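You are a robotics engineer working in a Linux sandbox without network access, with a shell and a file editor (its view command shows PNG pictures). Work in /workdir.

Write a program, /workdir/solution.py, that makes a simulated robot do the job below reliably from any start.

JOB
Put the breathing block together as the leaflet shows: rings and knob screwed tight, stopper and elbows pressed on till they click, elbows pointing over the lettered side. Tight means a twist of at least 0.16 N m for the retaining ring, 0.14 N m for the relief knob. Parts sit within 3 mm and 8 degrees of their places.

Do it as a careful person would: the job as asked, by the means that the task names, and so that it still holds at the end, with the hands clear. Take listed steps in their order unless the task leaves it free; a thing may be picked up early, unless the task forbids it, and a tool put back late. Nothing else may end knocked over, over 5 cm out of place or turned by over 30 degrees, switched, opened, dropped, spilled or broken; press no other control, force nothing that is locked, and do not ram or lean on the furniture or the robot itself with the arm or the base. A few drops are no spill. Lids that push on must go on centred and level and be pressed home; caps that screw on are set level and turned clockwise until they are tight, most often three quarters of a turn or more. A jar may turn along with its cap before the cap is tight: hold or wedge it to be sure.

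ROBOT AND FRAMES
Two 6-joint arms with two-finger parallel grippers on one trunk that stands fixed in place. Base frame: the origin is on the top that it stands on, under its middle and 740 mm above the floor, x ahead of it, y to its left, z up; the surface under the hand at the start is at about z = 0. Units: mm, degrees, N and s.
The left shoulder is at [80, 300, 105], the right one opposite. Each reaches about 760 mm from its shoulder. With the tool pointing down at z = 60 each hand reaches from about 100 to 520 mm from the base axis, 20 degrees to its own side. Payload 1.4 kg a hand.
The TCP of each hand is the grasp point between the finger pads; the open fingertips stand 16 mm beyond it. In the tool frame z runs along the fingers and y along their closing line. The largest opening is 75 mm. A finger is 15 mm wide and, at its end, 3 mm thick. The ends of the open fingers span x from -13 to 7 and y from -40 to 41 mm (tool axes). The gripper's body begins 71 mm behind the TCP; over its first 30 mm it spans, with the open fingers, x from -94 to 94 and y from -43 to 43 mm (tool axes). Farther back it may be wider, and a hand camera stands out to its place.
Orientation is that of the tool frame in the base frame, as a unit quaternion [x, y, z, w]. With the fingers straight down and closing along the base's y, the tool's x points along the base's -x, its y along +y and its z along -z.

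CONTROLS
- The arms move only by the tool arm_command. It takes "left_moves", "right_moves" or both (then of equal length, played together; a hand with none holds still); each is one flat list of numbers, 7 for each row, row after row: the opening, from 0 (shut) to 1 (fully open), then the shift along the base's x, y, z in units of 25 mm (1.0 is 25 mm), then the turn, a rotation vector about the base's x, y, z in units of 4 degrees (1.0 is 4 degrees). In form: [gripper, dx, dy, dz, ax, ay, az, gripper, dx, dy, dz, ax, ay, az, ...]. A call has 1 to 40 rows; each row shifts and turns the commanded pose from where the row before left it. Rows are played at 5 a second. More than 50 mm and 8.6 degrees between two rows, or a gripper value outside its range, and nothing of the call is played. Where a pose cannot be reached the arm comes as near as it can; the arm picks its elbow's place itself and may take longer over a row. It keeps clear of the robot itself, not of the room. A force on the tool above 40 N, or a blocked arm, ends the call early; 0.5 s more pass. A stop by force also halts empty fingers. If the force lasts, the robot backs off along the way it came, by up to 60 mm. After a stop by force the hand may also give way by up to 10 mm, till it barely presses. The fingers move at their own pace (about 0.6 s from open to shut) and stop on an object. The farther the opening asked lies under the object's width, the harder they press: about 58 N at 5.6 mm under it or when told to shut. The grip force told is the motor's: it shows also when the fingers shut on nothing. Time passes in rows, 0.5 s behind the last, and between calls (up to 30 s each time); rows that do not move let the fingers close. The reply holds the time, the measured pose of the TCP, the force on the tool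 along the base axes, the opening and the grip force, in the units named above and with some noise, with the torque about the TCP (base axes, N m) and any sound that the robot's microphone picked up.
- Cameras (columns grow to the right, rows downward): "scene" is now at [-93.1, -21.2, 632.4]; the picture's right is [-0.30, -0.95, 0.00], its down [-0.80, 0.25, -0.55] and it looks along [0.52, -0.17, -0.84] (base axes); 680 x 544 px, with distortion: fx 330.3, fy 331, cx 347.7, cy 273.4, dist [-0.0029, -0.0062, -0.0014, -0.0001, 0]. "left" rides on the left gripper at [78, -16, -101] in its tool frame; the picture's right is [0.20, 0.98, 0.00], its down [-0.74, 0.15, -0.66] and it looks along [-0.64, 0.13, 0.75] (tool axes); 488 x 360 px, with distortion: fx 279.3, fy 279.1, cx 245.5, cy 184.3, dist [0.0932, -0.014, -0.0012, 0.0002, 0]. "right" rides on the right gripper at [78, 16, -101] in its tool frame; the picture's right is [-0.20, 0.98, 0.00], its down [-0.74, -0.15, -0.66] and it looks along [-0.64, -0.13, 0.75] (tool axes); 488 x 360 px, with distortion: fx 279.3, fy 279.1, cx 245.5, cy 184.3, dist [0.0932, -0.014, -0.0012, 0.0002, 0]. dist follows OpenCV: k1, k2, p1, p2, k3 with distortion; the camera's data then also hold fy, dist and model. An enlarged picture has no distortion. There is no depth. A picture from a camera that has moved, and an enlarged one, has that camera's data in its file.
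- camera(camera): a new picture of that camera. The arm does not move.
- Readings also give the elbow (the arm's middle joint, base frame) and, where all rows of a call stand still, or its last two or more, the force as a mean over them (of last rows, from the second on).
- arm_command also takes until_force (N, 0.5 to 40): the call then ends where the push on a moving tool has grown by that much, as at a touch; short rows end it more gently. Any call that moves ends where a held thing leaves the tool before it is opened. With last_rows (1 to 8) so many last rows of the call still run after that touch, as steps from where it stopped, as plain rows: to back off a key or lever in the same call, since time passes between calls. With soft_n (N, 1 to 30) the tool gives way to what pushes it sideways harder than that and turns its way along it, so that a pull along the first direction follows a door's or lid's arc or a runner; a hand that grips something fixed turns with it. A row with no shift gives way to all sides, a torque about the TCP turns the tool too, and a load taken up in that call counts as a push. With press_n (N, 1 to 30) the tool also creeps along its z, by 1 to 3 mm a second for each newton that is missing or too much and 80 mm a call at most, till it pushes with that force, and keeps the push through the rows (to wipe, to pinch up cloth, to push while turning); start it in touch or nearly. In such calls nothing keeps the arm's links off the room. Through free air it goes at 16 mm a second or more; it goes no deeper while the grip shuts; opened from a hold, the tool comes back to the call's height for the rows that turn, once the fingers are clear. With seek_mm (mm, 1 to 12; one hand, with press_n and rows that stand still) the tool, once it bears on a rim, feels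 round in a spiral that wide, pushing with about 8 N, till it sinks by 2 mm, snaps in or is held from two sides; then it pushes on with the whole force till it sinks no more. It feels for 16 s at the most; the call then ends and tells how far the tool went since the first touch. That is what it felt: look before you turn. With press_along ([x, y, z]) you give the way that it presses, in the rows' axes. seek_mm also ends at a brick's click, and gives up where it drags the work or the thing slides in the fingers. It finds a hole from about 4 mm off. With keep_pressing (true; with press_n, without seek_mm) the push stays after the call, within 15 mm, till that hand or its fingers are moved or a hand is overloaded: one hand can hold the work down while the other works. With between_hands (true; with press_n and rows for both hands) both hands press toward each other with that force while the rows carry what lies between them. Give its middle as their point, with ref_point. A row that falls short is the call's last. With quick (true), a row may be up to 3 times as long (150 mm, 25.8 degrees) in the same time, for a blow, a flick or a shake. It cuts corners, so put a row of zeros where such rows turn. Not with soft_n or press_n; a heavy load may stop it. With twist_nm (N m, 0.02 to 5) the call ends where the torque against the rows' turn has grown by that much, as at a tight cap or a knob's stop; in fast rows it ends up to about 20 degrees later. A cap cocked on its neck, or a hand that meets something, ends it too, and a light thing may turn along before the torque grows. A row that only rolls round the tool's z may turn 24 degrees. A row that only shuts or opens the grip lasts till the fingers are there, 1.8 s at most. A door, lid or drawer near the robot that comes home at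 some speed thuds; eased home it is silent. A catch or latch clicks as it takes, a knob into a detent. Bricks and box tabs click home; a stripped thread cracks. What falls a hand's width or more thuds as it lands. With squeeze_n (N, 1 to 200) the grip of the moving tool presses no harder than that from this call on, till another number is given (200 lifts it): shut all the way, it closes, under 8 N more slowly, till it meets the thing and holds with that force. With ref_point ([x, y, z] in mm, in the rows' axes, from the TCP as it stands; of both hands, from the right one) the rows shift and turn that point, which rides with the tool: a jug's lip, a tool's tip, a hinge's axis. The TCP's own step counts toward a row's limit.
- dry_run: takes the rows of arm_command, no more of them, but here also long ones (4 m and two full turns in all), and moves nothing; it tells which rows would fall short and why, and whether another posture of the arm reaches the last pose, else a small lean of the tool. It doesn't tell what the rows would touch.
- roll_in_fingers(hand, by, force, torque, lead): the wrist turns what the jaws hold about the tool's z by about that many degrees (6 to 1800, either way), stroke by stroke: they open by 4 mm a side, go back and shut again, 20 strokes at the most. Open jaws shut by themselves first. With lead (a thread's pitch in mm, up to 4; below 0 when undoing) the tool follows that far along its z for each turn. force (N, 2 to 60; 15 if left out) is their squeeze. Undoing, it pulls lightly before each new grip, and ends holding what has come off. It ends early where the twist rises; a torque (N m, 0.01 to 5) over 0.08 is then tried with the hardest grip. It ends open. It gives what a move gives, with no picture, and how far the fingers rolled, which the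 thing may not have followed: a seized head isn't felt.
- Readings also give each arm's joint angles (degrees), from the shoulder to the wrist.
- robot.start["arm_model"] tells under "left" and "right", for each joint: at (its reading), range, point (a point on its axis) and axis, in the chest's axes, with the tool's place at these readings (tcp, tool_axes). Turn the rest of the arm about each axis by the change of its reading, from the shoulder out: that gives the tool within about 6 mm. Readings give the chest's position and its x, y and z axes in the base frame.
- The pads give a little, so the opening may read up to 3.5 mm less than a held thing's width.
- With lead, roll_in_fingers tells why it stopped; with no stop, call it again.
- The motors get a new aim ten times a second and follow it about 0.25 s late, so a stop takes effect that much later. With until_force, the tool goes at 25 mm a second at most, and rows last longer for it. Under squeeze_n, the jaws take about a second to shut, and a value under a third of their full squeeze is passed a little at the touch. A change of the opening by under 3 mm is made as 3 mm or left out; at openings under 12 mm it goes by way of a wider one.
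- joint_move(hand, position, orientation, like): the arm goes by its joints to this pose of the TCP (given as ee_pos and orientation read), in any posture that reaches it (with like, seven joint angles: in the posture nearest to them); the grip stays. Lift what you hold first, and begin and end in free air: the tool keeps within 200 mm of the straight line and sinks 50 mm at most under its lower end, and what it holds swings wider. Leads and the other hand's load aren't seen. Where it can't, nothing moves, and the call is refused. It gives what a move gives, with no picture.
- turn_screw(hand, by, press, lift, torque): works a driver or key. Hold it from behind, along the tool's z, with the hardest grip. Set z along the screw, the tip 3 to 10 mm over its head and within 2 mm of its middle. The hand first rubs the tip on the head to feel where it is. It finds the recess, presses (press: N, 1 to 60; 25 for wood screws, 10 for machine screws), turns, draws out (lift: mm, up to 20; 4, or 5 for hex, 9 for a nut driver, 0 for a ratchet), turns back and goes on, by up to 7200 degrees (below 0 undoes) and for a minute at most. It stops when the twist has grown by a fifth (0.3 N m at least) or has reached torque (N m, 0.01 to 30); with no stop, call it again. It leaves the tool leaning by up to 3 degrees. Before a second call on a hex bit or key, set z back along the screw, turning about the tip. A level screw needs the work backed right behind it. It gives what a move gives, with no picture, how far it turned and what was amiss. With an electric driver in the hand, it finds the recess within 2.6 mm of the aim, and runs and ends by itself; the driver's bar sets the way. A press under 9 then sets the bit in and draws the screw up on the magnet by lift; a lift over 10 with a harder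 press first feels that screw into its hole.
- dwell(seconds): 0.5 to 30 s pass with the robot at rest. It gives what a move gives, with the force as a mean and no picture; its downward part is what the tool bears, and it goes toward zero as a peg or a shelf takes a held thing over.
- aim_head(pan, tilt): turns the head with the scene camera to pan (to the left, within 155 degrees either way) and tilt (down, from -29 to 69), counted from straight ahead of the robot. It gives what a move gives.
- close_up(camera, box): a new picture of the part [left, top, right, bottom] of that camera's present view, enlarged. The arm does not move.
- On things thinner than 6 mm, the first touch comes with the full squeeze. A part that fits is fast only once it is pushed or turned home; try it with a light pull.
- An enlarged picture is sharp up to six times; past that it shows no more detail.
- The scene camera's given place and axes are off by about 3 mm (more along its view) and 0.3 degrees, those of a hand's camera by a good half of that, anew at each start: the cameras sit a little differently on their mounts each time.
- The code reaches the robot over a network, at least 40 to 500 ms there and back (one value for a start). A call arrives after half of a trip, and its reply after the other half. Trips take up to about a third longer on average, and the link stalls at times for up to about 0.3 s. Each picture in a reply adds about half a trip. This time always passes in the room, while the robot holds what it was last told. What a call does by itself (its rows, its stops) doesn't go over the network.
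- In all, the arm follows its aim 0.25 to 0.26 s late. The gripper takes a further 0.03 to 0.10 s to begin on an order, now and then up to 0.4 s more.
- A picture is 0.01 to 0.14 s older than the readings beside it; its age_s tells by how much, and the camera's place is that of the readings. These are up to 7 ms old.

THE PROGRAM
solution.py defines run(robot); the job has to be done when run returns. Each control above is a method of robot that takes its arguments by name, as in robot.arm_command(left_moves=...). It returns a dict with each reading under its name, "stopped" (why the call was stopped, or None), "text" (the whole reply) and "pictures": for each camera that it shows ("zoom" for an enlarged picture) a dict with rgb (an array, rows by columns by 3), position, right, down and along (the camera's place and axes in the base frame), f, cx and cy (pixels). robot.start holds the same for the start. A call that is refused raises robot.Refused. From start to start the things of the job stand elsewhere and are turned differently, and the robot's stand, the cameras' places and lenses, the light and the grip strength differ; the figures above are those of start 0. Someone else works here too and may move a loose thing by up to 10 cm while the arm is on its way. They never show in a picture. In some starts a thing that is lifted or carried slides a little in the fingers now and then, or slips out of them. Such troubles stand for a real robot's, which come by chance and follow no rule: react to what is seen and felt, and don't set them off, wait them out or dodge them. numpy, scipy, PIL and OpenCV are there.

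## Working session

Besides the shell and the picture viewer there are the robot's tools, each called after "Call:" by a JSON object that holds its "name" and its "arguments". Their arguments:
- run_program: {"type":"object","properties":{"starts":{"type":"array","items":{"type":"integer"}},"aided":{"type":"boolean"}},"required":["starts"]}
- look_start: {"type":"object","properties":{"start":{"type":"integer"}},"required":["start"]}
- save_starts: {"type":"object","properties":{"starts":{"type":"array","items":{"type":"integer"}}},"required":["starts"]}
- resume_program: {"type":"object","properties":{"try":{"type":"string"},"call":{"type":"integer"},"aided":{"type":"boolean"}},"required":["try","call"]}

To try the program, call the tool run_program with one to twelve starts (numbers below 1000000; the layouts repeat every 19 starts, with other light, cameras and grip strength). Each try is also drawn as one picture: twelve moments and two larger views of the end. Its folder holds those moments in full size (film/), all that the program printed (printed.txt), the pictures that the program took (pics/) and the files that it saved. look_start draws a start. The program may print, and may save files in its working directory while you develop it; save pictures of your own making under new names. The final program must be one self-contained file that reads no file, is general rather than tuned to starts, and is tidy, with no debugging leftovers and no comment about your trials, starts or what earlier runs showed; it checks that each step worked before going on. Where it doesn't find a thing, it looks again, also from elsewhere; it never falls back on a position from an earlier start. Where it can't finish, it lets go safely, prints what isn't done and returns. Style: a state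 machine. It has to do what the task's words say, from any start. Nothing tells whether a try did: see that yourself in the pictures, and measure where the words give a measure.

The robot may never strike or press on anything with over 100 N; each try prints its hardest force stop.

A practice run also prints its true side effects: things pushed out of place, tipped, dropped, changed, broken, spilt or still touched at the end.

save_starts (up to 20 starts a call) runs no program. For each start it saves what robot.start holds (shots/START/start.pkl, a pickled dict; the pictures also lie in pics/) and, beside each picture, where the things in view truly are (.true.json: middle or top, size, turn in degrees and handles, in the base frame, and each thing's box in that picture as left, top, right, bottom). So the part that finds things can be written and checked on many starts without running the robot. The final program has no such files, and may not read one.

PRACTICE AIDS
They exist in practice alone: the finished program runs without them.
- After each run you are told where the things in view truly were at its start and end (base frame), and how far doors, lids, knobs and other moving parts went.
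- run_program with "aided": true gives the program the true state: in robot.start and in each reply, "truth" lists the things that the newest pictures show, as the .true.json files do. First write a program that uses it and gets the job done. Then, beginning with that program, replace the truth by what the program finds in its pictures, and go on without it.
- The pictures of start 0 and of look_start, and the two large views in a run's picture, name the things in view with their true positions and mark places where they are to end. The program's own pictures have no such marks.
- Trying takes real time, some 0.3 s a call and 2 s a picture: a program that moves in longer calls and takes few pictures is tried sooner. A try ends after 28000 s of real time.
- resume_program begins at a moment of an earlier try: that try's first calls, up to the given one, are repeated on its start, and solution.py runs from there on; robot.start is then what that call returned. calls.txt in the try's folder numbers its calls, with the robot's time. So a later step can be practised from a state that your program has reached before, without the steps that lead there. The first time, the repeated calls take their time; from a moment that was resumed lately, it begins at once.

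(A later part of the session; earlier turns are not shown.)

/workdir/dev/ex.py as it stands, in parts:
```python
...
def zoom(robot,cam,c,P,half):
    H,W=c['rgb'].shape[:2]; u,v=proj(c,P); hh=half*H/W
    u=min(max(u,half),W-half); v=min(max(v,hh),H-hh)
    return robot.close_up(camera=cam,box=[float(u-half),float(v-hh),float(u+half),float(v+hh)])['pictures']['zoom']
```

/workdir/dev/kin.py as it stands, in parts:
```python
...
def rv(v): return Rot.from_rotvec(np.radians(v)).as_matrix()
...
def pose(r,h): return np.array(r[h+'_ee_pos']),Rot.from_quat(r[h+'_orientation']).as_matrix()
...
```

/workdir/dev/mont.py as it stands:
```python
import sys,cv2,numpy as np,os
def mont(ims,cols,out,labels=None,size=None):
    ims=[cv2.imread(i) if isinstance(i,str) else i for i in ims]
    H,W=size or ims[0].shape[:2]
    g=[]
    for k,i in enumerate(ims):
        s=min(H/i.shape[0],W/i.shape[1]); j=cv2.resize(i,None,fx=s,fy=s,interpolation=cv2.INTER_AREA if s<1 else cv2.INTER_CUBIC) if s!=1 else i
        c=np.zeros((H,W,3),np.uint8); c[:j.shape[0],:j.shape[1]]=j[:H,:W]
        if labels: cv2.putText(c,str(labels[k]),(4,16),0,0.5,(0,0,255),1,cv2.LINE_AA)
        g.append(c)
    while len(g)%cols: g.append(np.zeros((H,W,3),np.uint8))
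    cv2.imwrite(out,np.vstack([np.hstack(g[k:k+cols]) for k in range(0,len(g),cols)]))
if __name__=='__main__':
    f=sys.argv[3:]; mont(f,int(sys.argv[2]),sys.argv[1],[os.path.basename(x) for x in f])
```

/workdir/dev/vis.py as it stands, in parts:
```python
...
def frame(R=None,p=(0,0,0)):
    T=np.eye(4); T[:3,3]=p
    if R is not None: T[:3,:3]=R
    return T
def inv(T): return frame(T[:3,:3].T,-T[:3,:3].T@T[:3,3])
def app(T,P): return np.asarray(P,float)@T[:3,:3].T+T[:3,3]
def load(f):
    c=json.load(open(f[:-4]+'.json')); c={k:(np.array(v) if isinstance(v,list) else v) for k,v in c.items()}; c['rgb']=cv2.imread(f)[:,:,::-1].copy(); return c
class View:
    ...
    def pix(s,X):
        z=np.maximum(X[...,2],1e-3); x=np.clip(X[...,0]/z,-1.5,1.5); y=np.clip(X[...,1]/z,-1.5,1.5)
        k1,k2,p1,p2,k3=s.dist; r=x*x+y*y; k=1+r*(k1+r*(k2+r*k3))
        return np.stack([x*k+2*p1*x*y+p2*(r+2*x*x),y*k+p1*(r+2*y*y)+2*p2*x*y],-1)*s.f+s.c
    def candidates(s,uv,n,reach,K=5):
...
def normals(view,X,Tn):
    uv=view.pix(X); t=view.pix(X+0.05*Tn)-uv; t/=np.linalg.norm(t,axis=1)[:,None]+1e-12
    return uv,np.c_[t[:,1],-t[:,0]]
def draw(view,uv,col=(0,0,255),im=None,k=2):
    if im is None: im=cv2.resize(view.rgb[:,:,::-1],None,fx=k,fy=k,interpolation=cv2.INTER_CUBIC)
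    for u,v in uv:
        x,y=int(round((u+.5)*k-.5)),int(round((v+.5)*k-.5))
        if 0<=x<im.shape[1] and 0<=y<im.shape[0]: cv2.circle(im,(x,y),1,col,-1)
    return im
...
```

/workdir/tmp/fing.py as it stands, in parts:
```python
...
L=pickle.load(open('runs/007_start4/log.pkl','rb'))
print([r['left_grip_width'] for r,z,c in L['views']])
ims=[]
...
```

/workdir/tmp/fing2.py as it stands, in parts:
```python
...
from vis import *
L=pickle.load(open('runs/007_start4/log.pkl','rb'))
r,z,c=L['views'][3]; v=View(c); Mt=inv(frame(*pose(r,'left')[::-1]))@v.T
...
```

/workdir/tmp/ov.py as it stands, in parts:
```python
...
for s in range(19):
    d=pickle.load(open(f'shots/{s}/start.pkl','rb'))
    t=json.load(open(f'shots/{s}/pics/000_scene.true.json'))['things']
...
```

View /workdir/tmp/m.png

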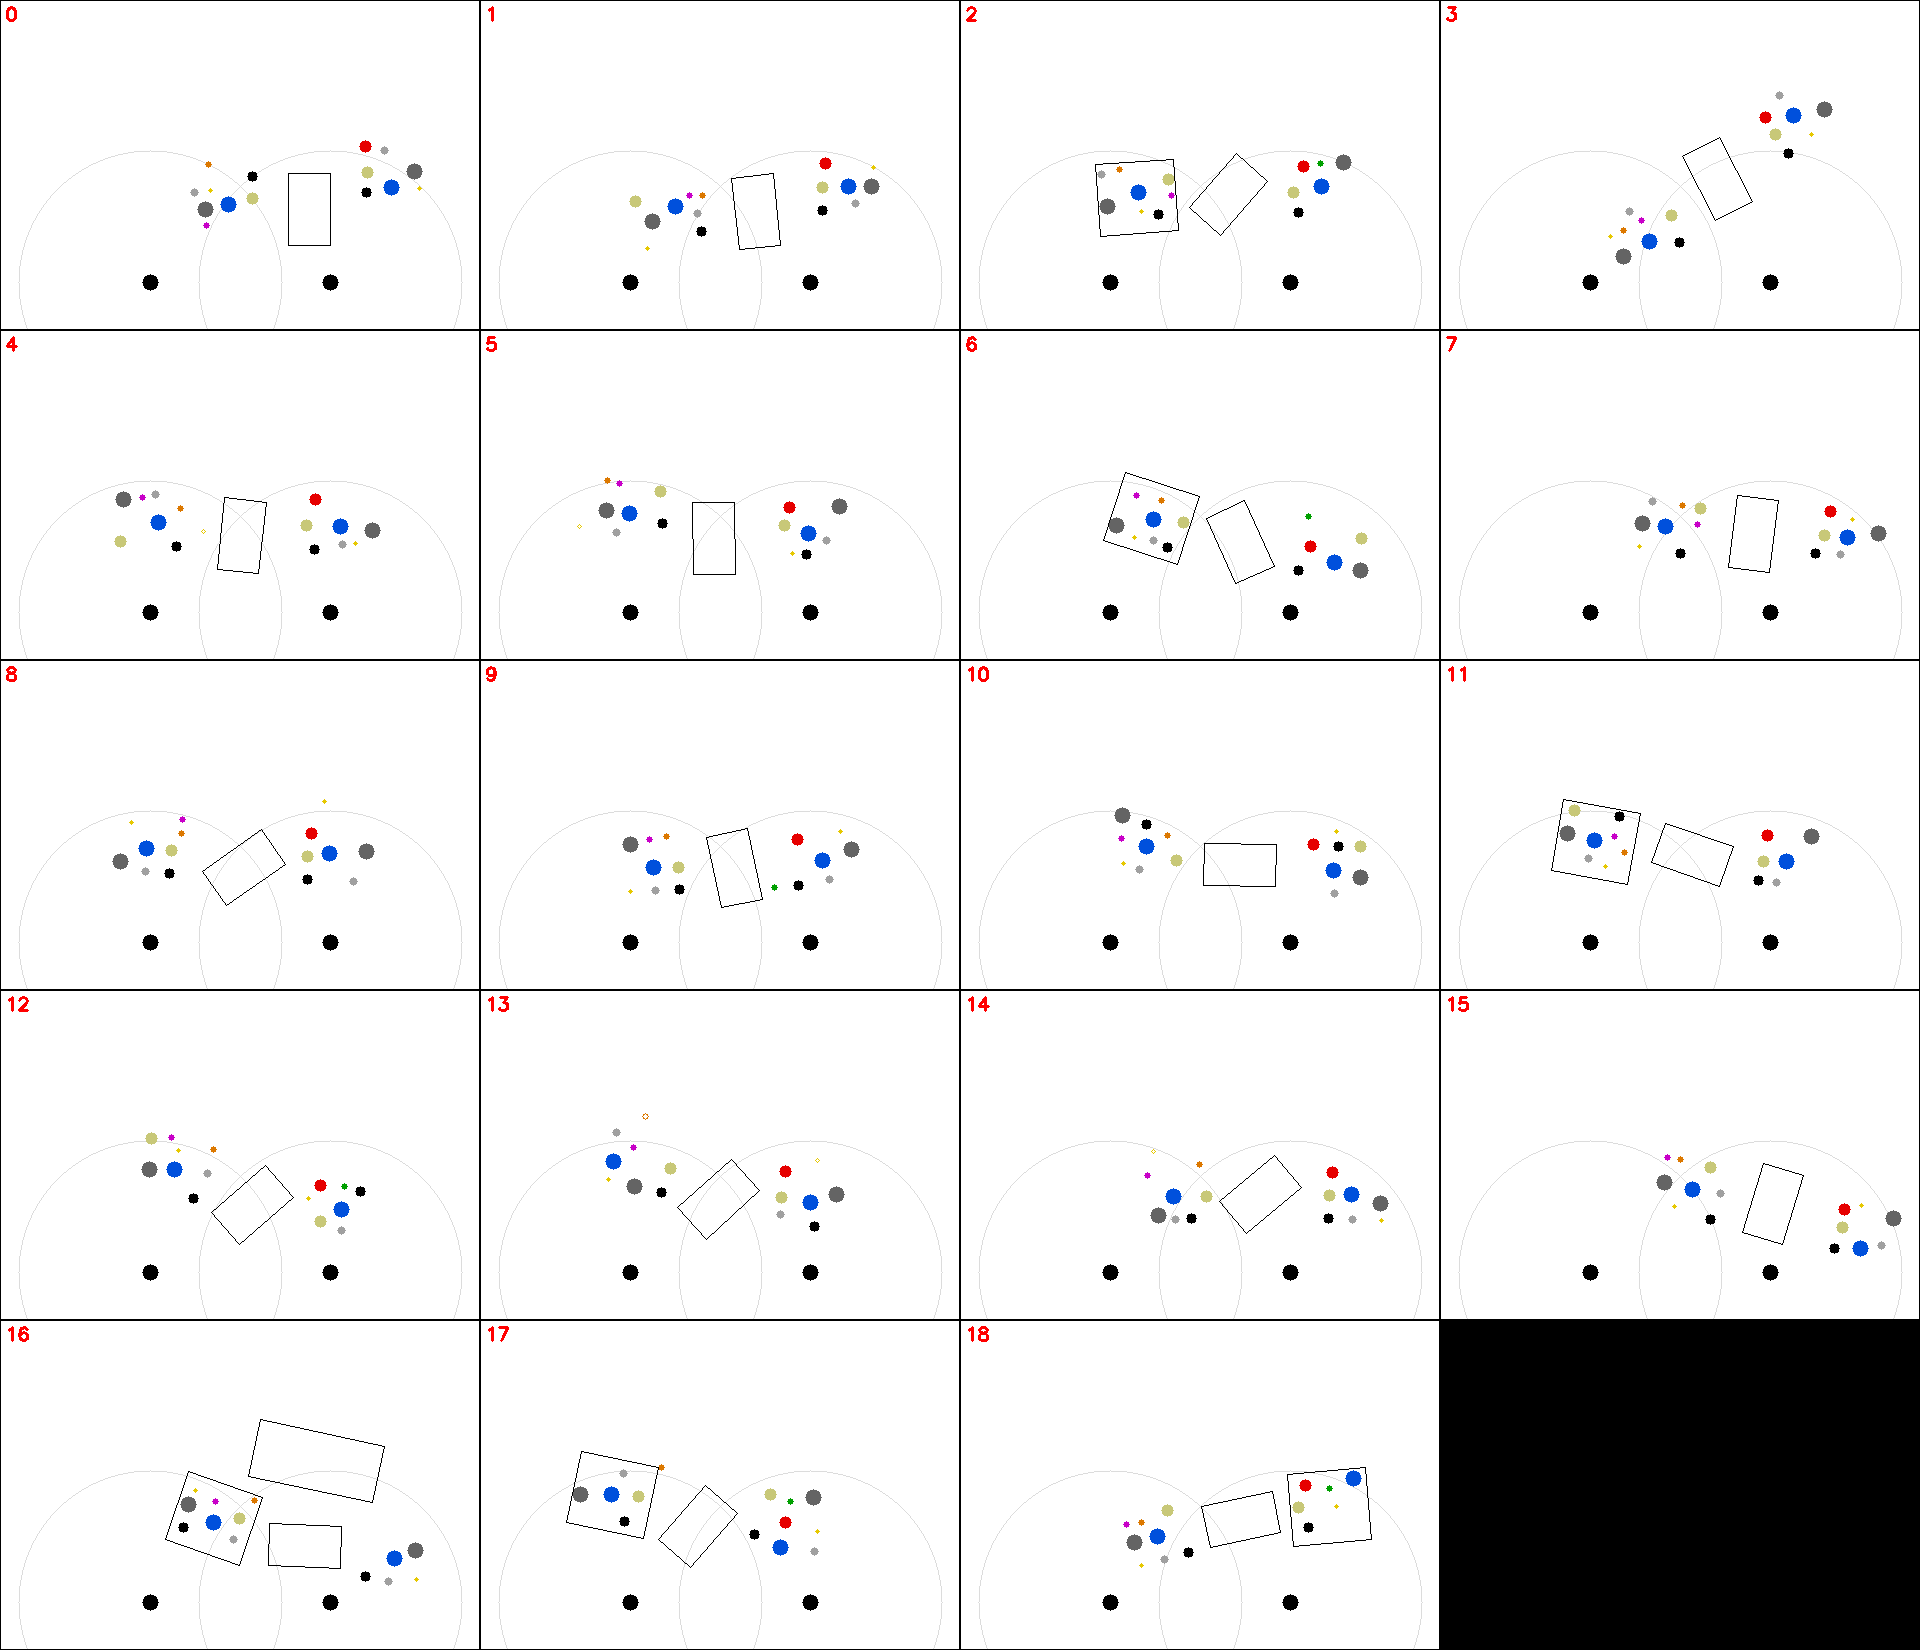

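View /workdir/tmp/m2.png

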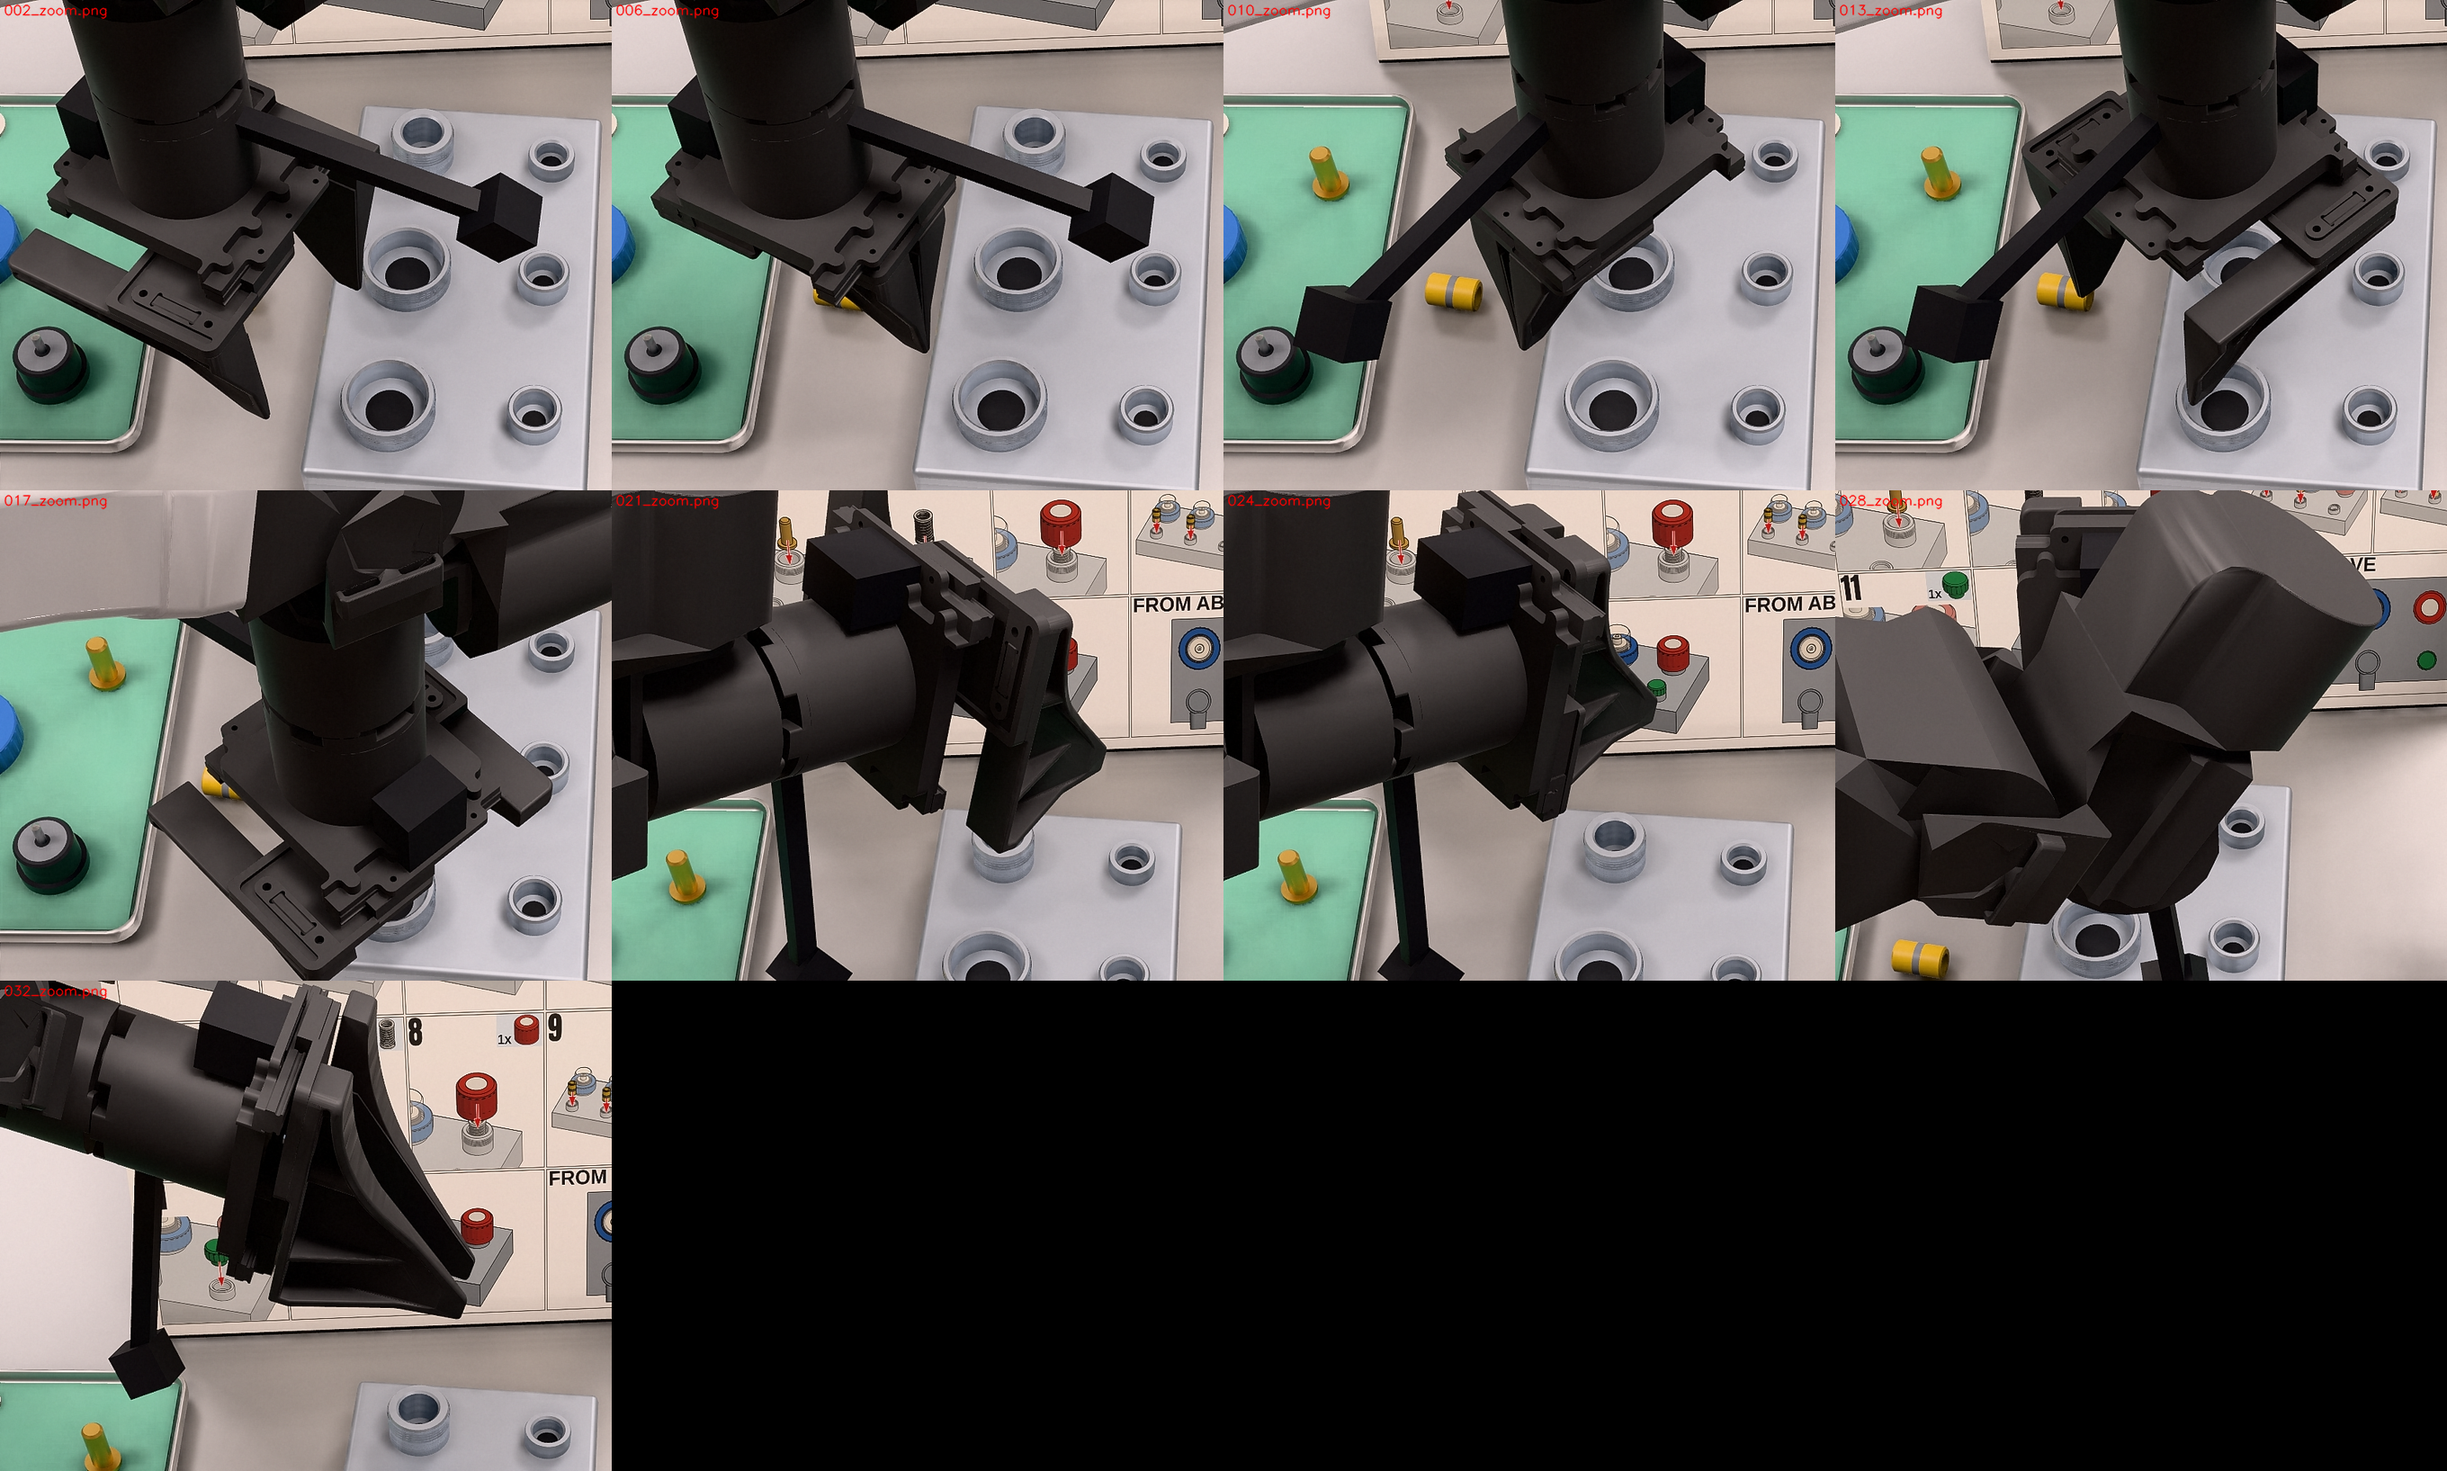

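```bash
cd /workdir; cat > tmp/fing3.py <<'EOF'
import sys; sys.path.insert(0,'dev')
from ex import *
from vis import *
from mont import mont
L=pickle.load(open('runs/007_start4/log.pkl','rb'))
ims=[]
for i in (0,1,7):
    r,z,c=L['views'][i]; print(r['left_grip_width'])
    im=(255*(c['rgb']/255.)**.45).astype(np.uint8)[100:,:,::-1]
    im=cv2.resize(im,None,fx=3,fy=3,interpolation=cv2.INTER_CUBIC)
    for x in range(0,488,20): cv2.line(im,(x*3+1,0),(x*3+1,6),(0,0,255)); cv2.putText(im,str(x),(x*3-10,18),0,.4,(0,0,255))
    for y in range(100,360,20): cv2.line(im,(0,(y-100)*3+1),(6,(y-100)*3+1),(0,0,255)); cv2.putText(im,str(y),(8,(y-100)*3+5),0,.4,(0,0,255))
    ims.append(im)
mont([ims[0],ims[2]],1,'tmp/m.png')
for s in range(19):
    S=pickle.load(open(f'shots/{s}/start.pkl','rb')); o=[]
    for h in ('left','right'):
        c=S['pictures'][h]; p,R=pose(S,h); v=View(c); Mt=inv(frame(R,p))@v.T
        o+=[np.round(Mt[:3,3],1),np.round(Mt[:3,2],3),round(c['f']),round(c['cx']),round(c['cy']),S[h+'_grip_width']]
    if s<6: print(s,*o)
EOF
python3 tmp/fing3.py
```

```text
74.9
0.0
22.0
0 [  77.7  -17.4 -100.2] [-0.64  0.13  0.76] 279 246 184 74.9 [  77.9   16.8 -101. ] [-0.64 -0.14  0.75] 279 246 184 74.9
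1 [  77.8  -17.3 -100.3] [-0.64  0.13  0.75] 279 246 184 74.9 [  77.9   16.6 -101.1] [-0.64 -0.13  0.76] 279 246 184 74.9
2 [  77.8  -17.4 -100.4] [-0.64  0.13  0.75] 279 246 184 75.0 [  77.6   16.5 -101.3] [-0.64 -0.13  0.75] 279 246 184 75.0
3 [  77.7  -17.5 -100.2] [-0.64  0.13  0.75] 279 246 184 75.0 [  77.5   16.4 -101.2] [-0.64 -0.13  0.76] 279 246 184 75.0
4 [  77.6  -17.3 -100.3] [-0.64  0.13  0.75] 279 246 184 74.9 [  77.9   15.9 -100.9] [-0.64 -0.13  0.75] 279 246 184 74.9
5 [  77.3  -17.6 -100.5] [-0.64  0.14  0.75] 279 246 184 75.1 [  77.7   16.2 -101. ] [-0.64 -0.13  0.75] 279 246 184 75.1
```

View /workdir/tmp/m.png

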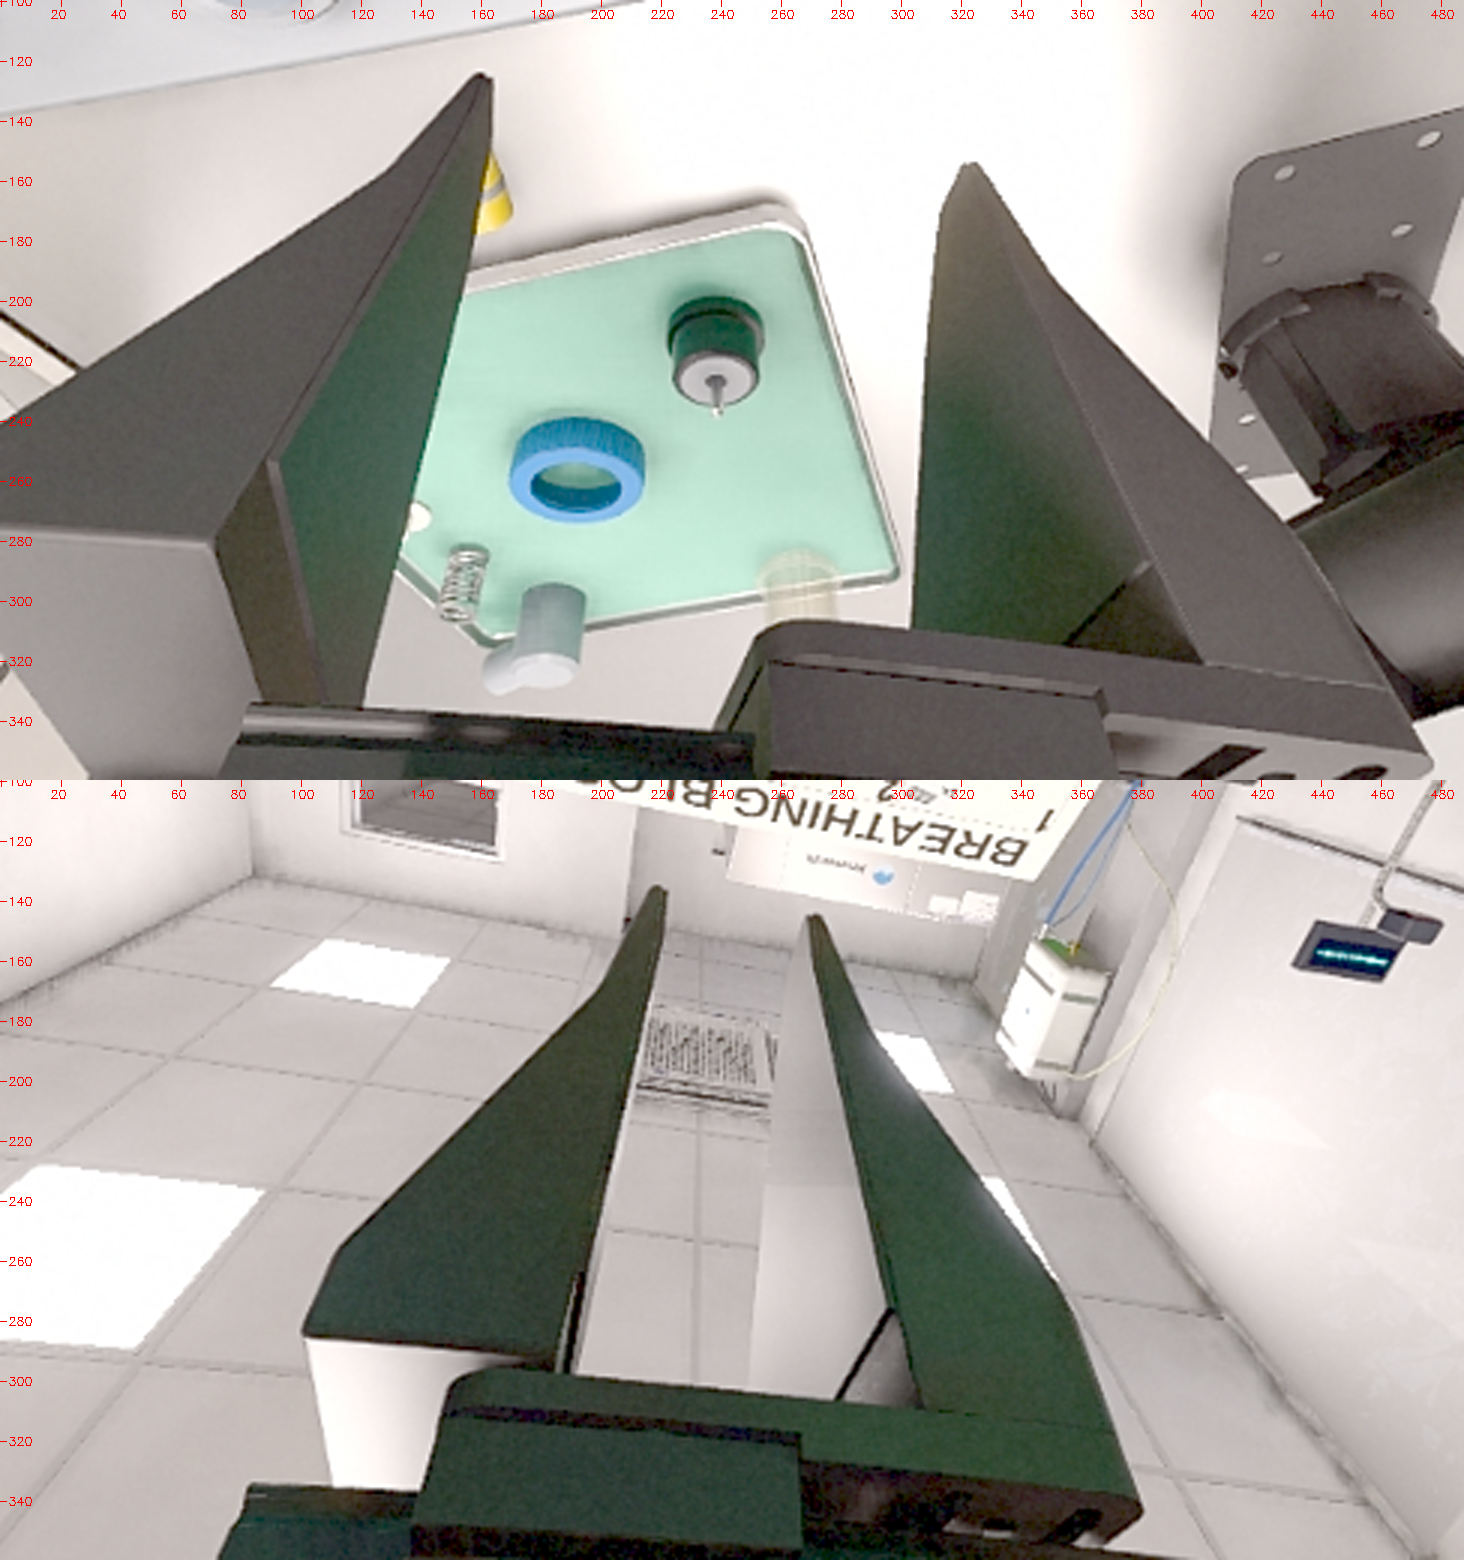

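```bash
cd /workdir; cat > tmp/fing4.py <<'EOF'
import sys; sys.path.insert(0,'dev')
from ex import *
from vis import *
from mont import mont
D=[]
for s in range(19):
    S=pickle.load(open(f'shots/{s}/start.pkl','rb'))
    for h in ('left','right'):
        D.append((s,h,View(S['pictures'][h]),frame(*pose(S,h)[::-1]),S[h+'_grip_width']))
L=pickle.load(open('runs/007_start4/log.pkl','rb'))
for r,z,c in L['views']: D.append((4,'left',View(c),frame(*pose(r,'left')[::-1]),r['left_grip_width']))
MT={h:np.mean([inv(T)@v.T for s,hh,v,T,w in D if hh==h],0) for h in ('left','right')}
for h in MT:
    U,_,V=np.linalg.svd(MT[h][:3,:3]); MT[h][:3,:3]=U@V; print(h,MT[h][:3,3],Rot.from_matrix(MT[h][:3,:3]).as_rotvec(degrees=True))
# outer tip, kink, base ; inner far: a,b,c ; inner near tip
G=np.array([[7,2.6,13],[7,6.5,-10],[7,20,-52],[-8,0,16],[-20,.5,3],[-42,2,-30],[6,0,14.]])
SEG=[(0,1,14),(1,2,24),(3,4,12),(4,5,18),(6,3,8),(0,6,4)]
def pts(G,w):
    P=[];T=[]
    for s in (-1,1):
        for a,b,n in SEG:
            f=np.linspace(.12,.88,n)[:,None]; p=G[a]+(G[b]-G[a])*f; p=p*[1,s,1]+[0,s*w/2,0]; P.append(p); T.append(np.tile((G[b]-G[a])*[1,s,1]/np.linalg.norm(G[b]-G[a])*s*(1 if (a,b) in((0,1),(1,2)) else -1)*(-1 if (a,b)==(0,6) else 1)*(-1 if (a,b)==(0,6) else 1),(n,1)))
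    return np.vstack(P),np.vstack(T)
keys=sorted({(s,h) for s,h,*_ in D}); X=np.zeros((len(keys),6)); ng=G.size; G0=G.copy()
def cam(k,h,x=None):
    x=X[k] if x is None else x
    return inv(MT[h]@frame(rv(x[3:]))+np.pad(x[:3,None],((0,1),(3,0))))
for it,(rch,sig) in enumerate([(12,7)]*4+[(8,3)]*5+[(4,1.2)]*5+[(3,.6)]*6):
    N=ng+X.size; A=np.zeros((N,N)); b=np.zeros(N); sc=[]
    for s,h,v,T,w in D:
        k=keys.index((s,h)); M=cam(k,h); P,Tn=pts(G,w); uv,n=normals(v,app(M,P),Tn@M[:3,:3].T)
        J=np.zeros((len(P),N))
        for a in range(ng):
            g=G.copy(); g.flat[a]+=.01; J[:,a]=((v.pix(app(M,pts(g,w)[0]))-uv)*n).sum(1)/.01
        for a in range(6): J[:,ng+6*k+a]=((v.pix(app(cam(k,h,X[k]+np.eye(6)[a]*.01),P))-uv)*n).sum(1)/.01
        d,wt=v.candidates(uv,n,rch,4)
        def at(o):
            q=(uv[:,None]+n[:,None]*(d+o)[...,None]).astype(np.float32); return cv2.remap(v.im,q,None,1).mean(-1)
        lo=np.minimum(at(-2),at(2)); hi=np.maximum(at(-2),at(2)); wt=wt*(lo<70)*(hi>lo+40)*(uv[:,:1]>4)*(uv[:,:1]<483)
        if w<10: wt[np.r_[38:80,118:160]]=0
        elif w<50: wt[np.r_[38:80] if h=='left' else np.r_[118:160]]=0
        kk=wt*np.exp(-d**2/(2*sig**2)); j=kk.argmax(1); r=np.arange(len(j)); e,kk=d[r,j],kk[r,j]
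        A+=J.T@(J*kk[:,None])*4; b+=J.T@(kk*e)*4; sc.append((kk.mean(),np.sqrt((kk*e*e).sum()/kk.sum())))
    pw=np.r_[np.full(ng,.05 if it>1 else 30),np.tile([.3,.3,.3,10,10,10],len(keys))]; A+=np.diag(pw); b+=pw*np.r_[(G0-G).ravel(),-X.ravel()]
    x=np.linalg.solve(A,b); G+=x[:ng].reshape(G.shape); X+=x[ng:].reshape(X.shape)
print(G); print(np.array(sc).T)
for h in MT:
    x=X[[k[1]==h for k in keys]]; print(h,x.mean(0),x.std(0))
print(X[:8])
ims=[]
for i in (0,1,13,45):
    s,h,v,T,w=D[i]; ims.append(draw(v,v.pix(app(cam(keys.index((s,h)),h),pts(G,w)[0])),k=2)[200:620])
mont(ims,2,'tmp/m.png')
EOF
python3 tmp/fing4.py
```

```text
left [  77.61  -17.29 -100.28] [-34.31 -27.98  74.67]
right [  77.79   16.51 -100.97] [-29.5  -36.24  96.86]
[[  7.93   1.66  12.65]
 [  8.12   6.3  -14.32]
 [  8.42  21.48 -51.38]
 [ -2.66  -0.88  12.41]
 [-14.94  -0.87  -1.24]
 [-41.25   0.85 -30.7 ]
 [  7.12  -0.75  12.64]]
[[0.92 0.88 0.92 0.87 0.9  0.75 0.85 0.94 0.9  0.89 0.87 0.92 0.92 0.77 0.93 0.88 0.9  0.87 0.94 0.86 0.82 0.68 0.86 0.85 0.89 0.85 0.89 0.91 0.91 0.82 0.93 0.75 0.92 0.72 0.82 0.92 0.91 0.79 0.93
  0.43 0.4  0.88 0.86 0.67 0.41 0.04 0.05]
 [0.07 0.12 0.07 0.1  0.07 0.15 0.12 0.08 0.1  0.13 0.08 0.1  0.08 0.13 0.06 0.08 0.09 0.1  0.08 0.11 0.1  0.13 0.08 0.11 0.09 0.1  0.13 0.1  0.07 0.11 0.08 0.17 0.09 0.15 0.15 0.1  0.11 0.13 0.13
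  0.15 0.13 0.11 0.12 0.16 0.18 1.02 1.13]]
left [-0.28  1.1  -0.13 -0.    0.16  0.03] [1.48 0.92 1.9  0.07 0.08 0.11]
right [ 0.14 -1.09  0.25 -0.01  0.12  0.02] [1.73 1.05 1.61 0.11 0.12 0.1 ]
[[-0.59  1.48  2.86 -0.04  0.07 -0.11]
 [-1.17 -0.28  1.74  0.07  0.21 -0.1 ]
 [-2.65  1.09  2.37  0.08  0.26  0.01]
 [ 2.3  -0.29 -0.85  0.01  0.13  0.08]
 [-1.57  1.47  2.   -0.05  0.2  -0.08]
 [-1.74 -2.47  1.82 -0.    0.36  0.01]
 [-1.11  2.04  0.51  0.17  0.22  0.07]
 [-0.95 -1.27 -1.68 -0.07  0.03 -0.03]]
```

View /workdir/tmp/m.png

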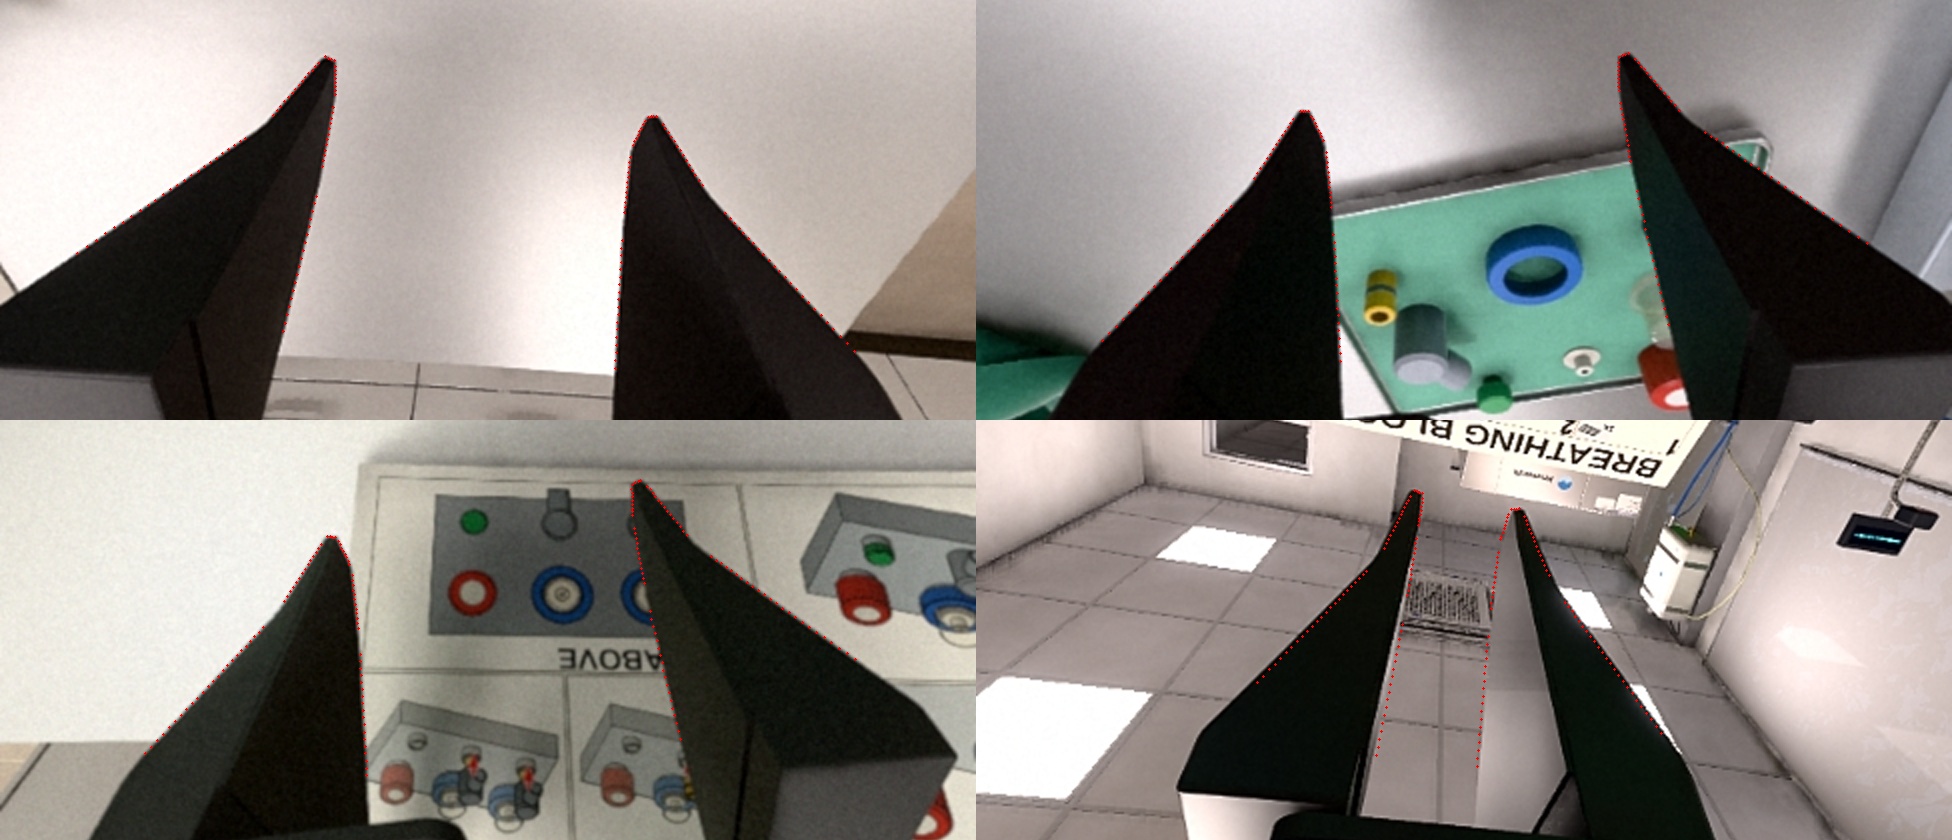

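```bash
cd /workdir; python3 - <<'EOF'
s=open('tmp/fing4.py').read()
s=s.replace("G=np.array([[7,2.6,13],[7,6.5,-10],[7,20,-52],[-8,0,16],[-20,.5,3],[-42,2,-30],[6,0,14.]])","""G=np.array([[7.93,1.66,12.65],[8.12,6.3,-14.32],[8.42,21.48,-51.38],[-2.66,-.88,12.41],[-14.94,-.87,-1.24],[-41.25,.85,-30.7],[7.12,-.75,12.64]])
c=np.array([77.7,-37.5,-100.6]); G=c+(G-c)*np.array([1.022,1.03,1.06,1.03,1.03,1.03,1.022])[:,None]""")
s=s.replace("A+=J.T@(J*kk[:,None])*4; b+=J.T@(kk*e)*4;","W=4 if w>50 else 20; A+=J.T@(J*kk[:,None])*W; b+=J.T@(kk*e)*W;")
s=s.replace("for r,z,c in L['views']:","for r,z,c in L['views'][:8]:")
s=s.replace("elif w<50: wt[np.r_[38:80] if h=='left' else np.r_[118:160]]=0","elif w<50: wt[np.r_[38:80]]=0")
s=s.replace("wt=wt*(lo<70)*(hi>lo+40)","wt=wt*((lo<70)*(hi>lo+40) if w>50 or w<10 else 1)")
s=s.replace("for i in (0,1,13,45)","for i in (0,39,44,45)")
open('tmp/fing4.py','w').write(s)
EOF
python3 tmp/fing4.py
```

```text
left [  77.61  -17.28 -100.28] [-34.31 -27.97  74.67]
right [  77.79   16.51 -100.97] [-29.5  -36.24  96.86]
[[  7.93   1.64  12.61]
 [  8.15   6.32 -14.47]
 [  8.36  21.   -50.06]
 [ -2.62  -0.91  12.35]
 [-15.03  -0.88  -1.37]
 [-41.88   0.91 -31.27]
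 [  7.2   -0.78  12.56]]
[[0.93 0.88 0.93 0.86 0.9  0.74 0.84 0.93 0.9  0.89 0.87 0.92 0.92 0.78 0.93 0.88 0.9  0.87 0.94 0.87 0.82 0.68 0.87 0.85 0.88 0.84 0.89 0.91 0.91 0.81 0.92 0.76 0.92 0.73 0.81 0.92 0.92 0.79 0.92
  0.43 0.4  0.89 0.85 0.67 0.42 0.06]
 [0.07 0.12 0.07 0.11 0.07 0.16 0.12 0.08 0.11 0.14 0.08 0.11 0.08 0.14 0.07 0.09 0.09 0.11 0.08 0.11 0.1  0.13 0.08 0.11 0.09 0.1  0.12 0.11 0.07 0.12 0.08 0.17 0.09 0.15 0.15 0.1  0.1  0.13 0.13
  0.13 0.12 0.12 0.13 0.17 0.14 1.04]]
left [-0.28  1.12 -0.11  0.    0.15  0.04] [1.49 0.92 1.9  0.08 0.08 0.11]
right [ 0.13 -1.12  0.28 -0.01  0.12  0.01] [1.73 1.06 1.61 0.11 0.12 0.1 ]
[[-0.59  1.5   2.88 -0.04  0.06 -0.1 ]
 [-1.18 -0.3   1.77  0.07  0.22 -0.1 ]
 [-2.66  1.12  2.38  0.08  0.25  0.02]
 [ 2.29 -0.31 -0.81  0.01  0.13  0.07]
 [-1.59  1.46  2.02 -0.04  0.2  -0.08]
 [-1.75 -2.48  1.85 -0.    0.36  0.  ]
 [-1.11  2.07  0.53  0.17  0.21  0.08]
 [-0.97 -1.3  -1.65 -0.07  0.04 -0.04]]
```

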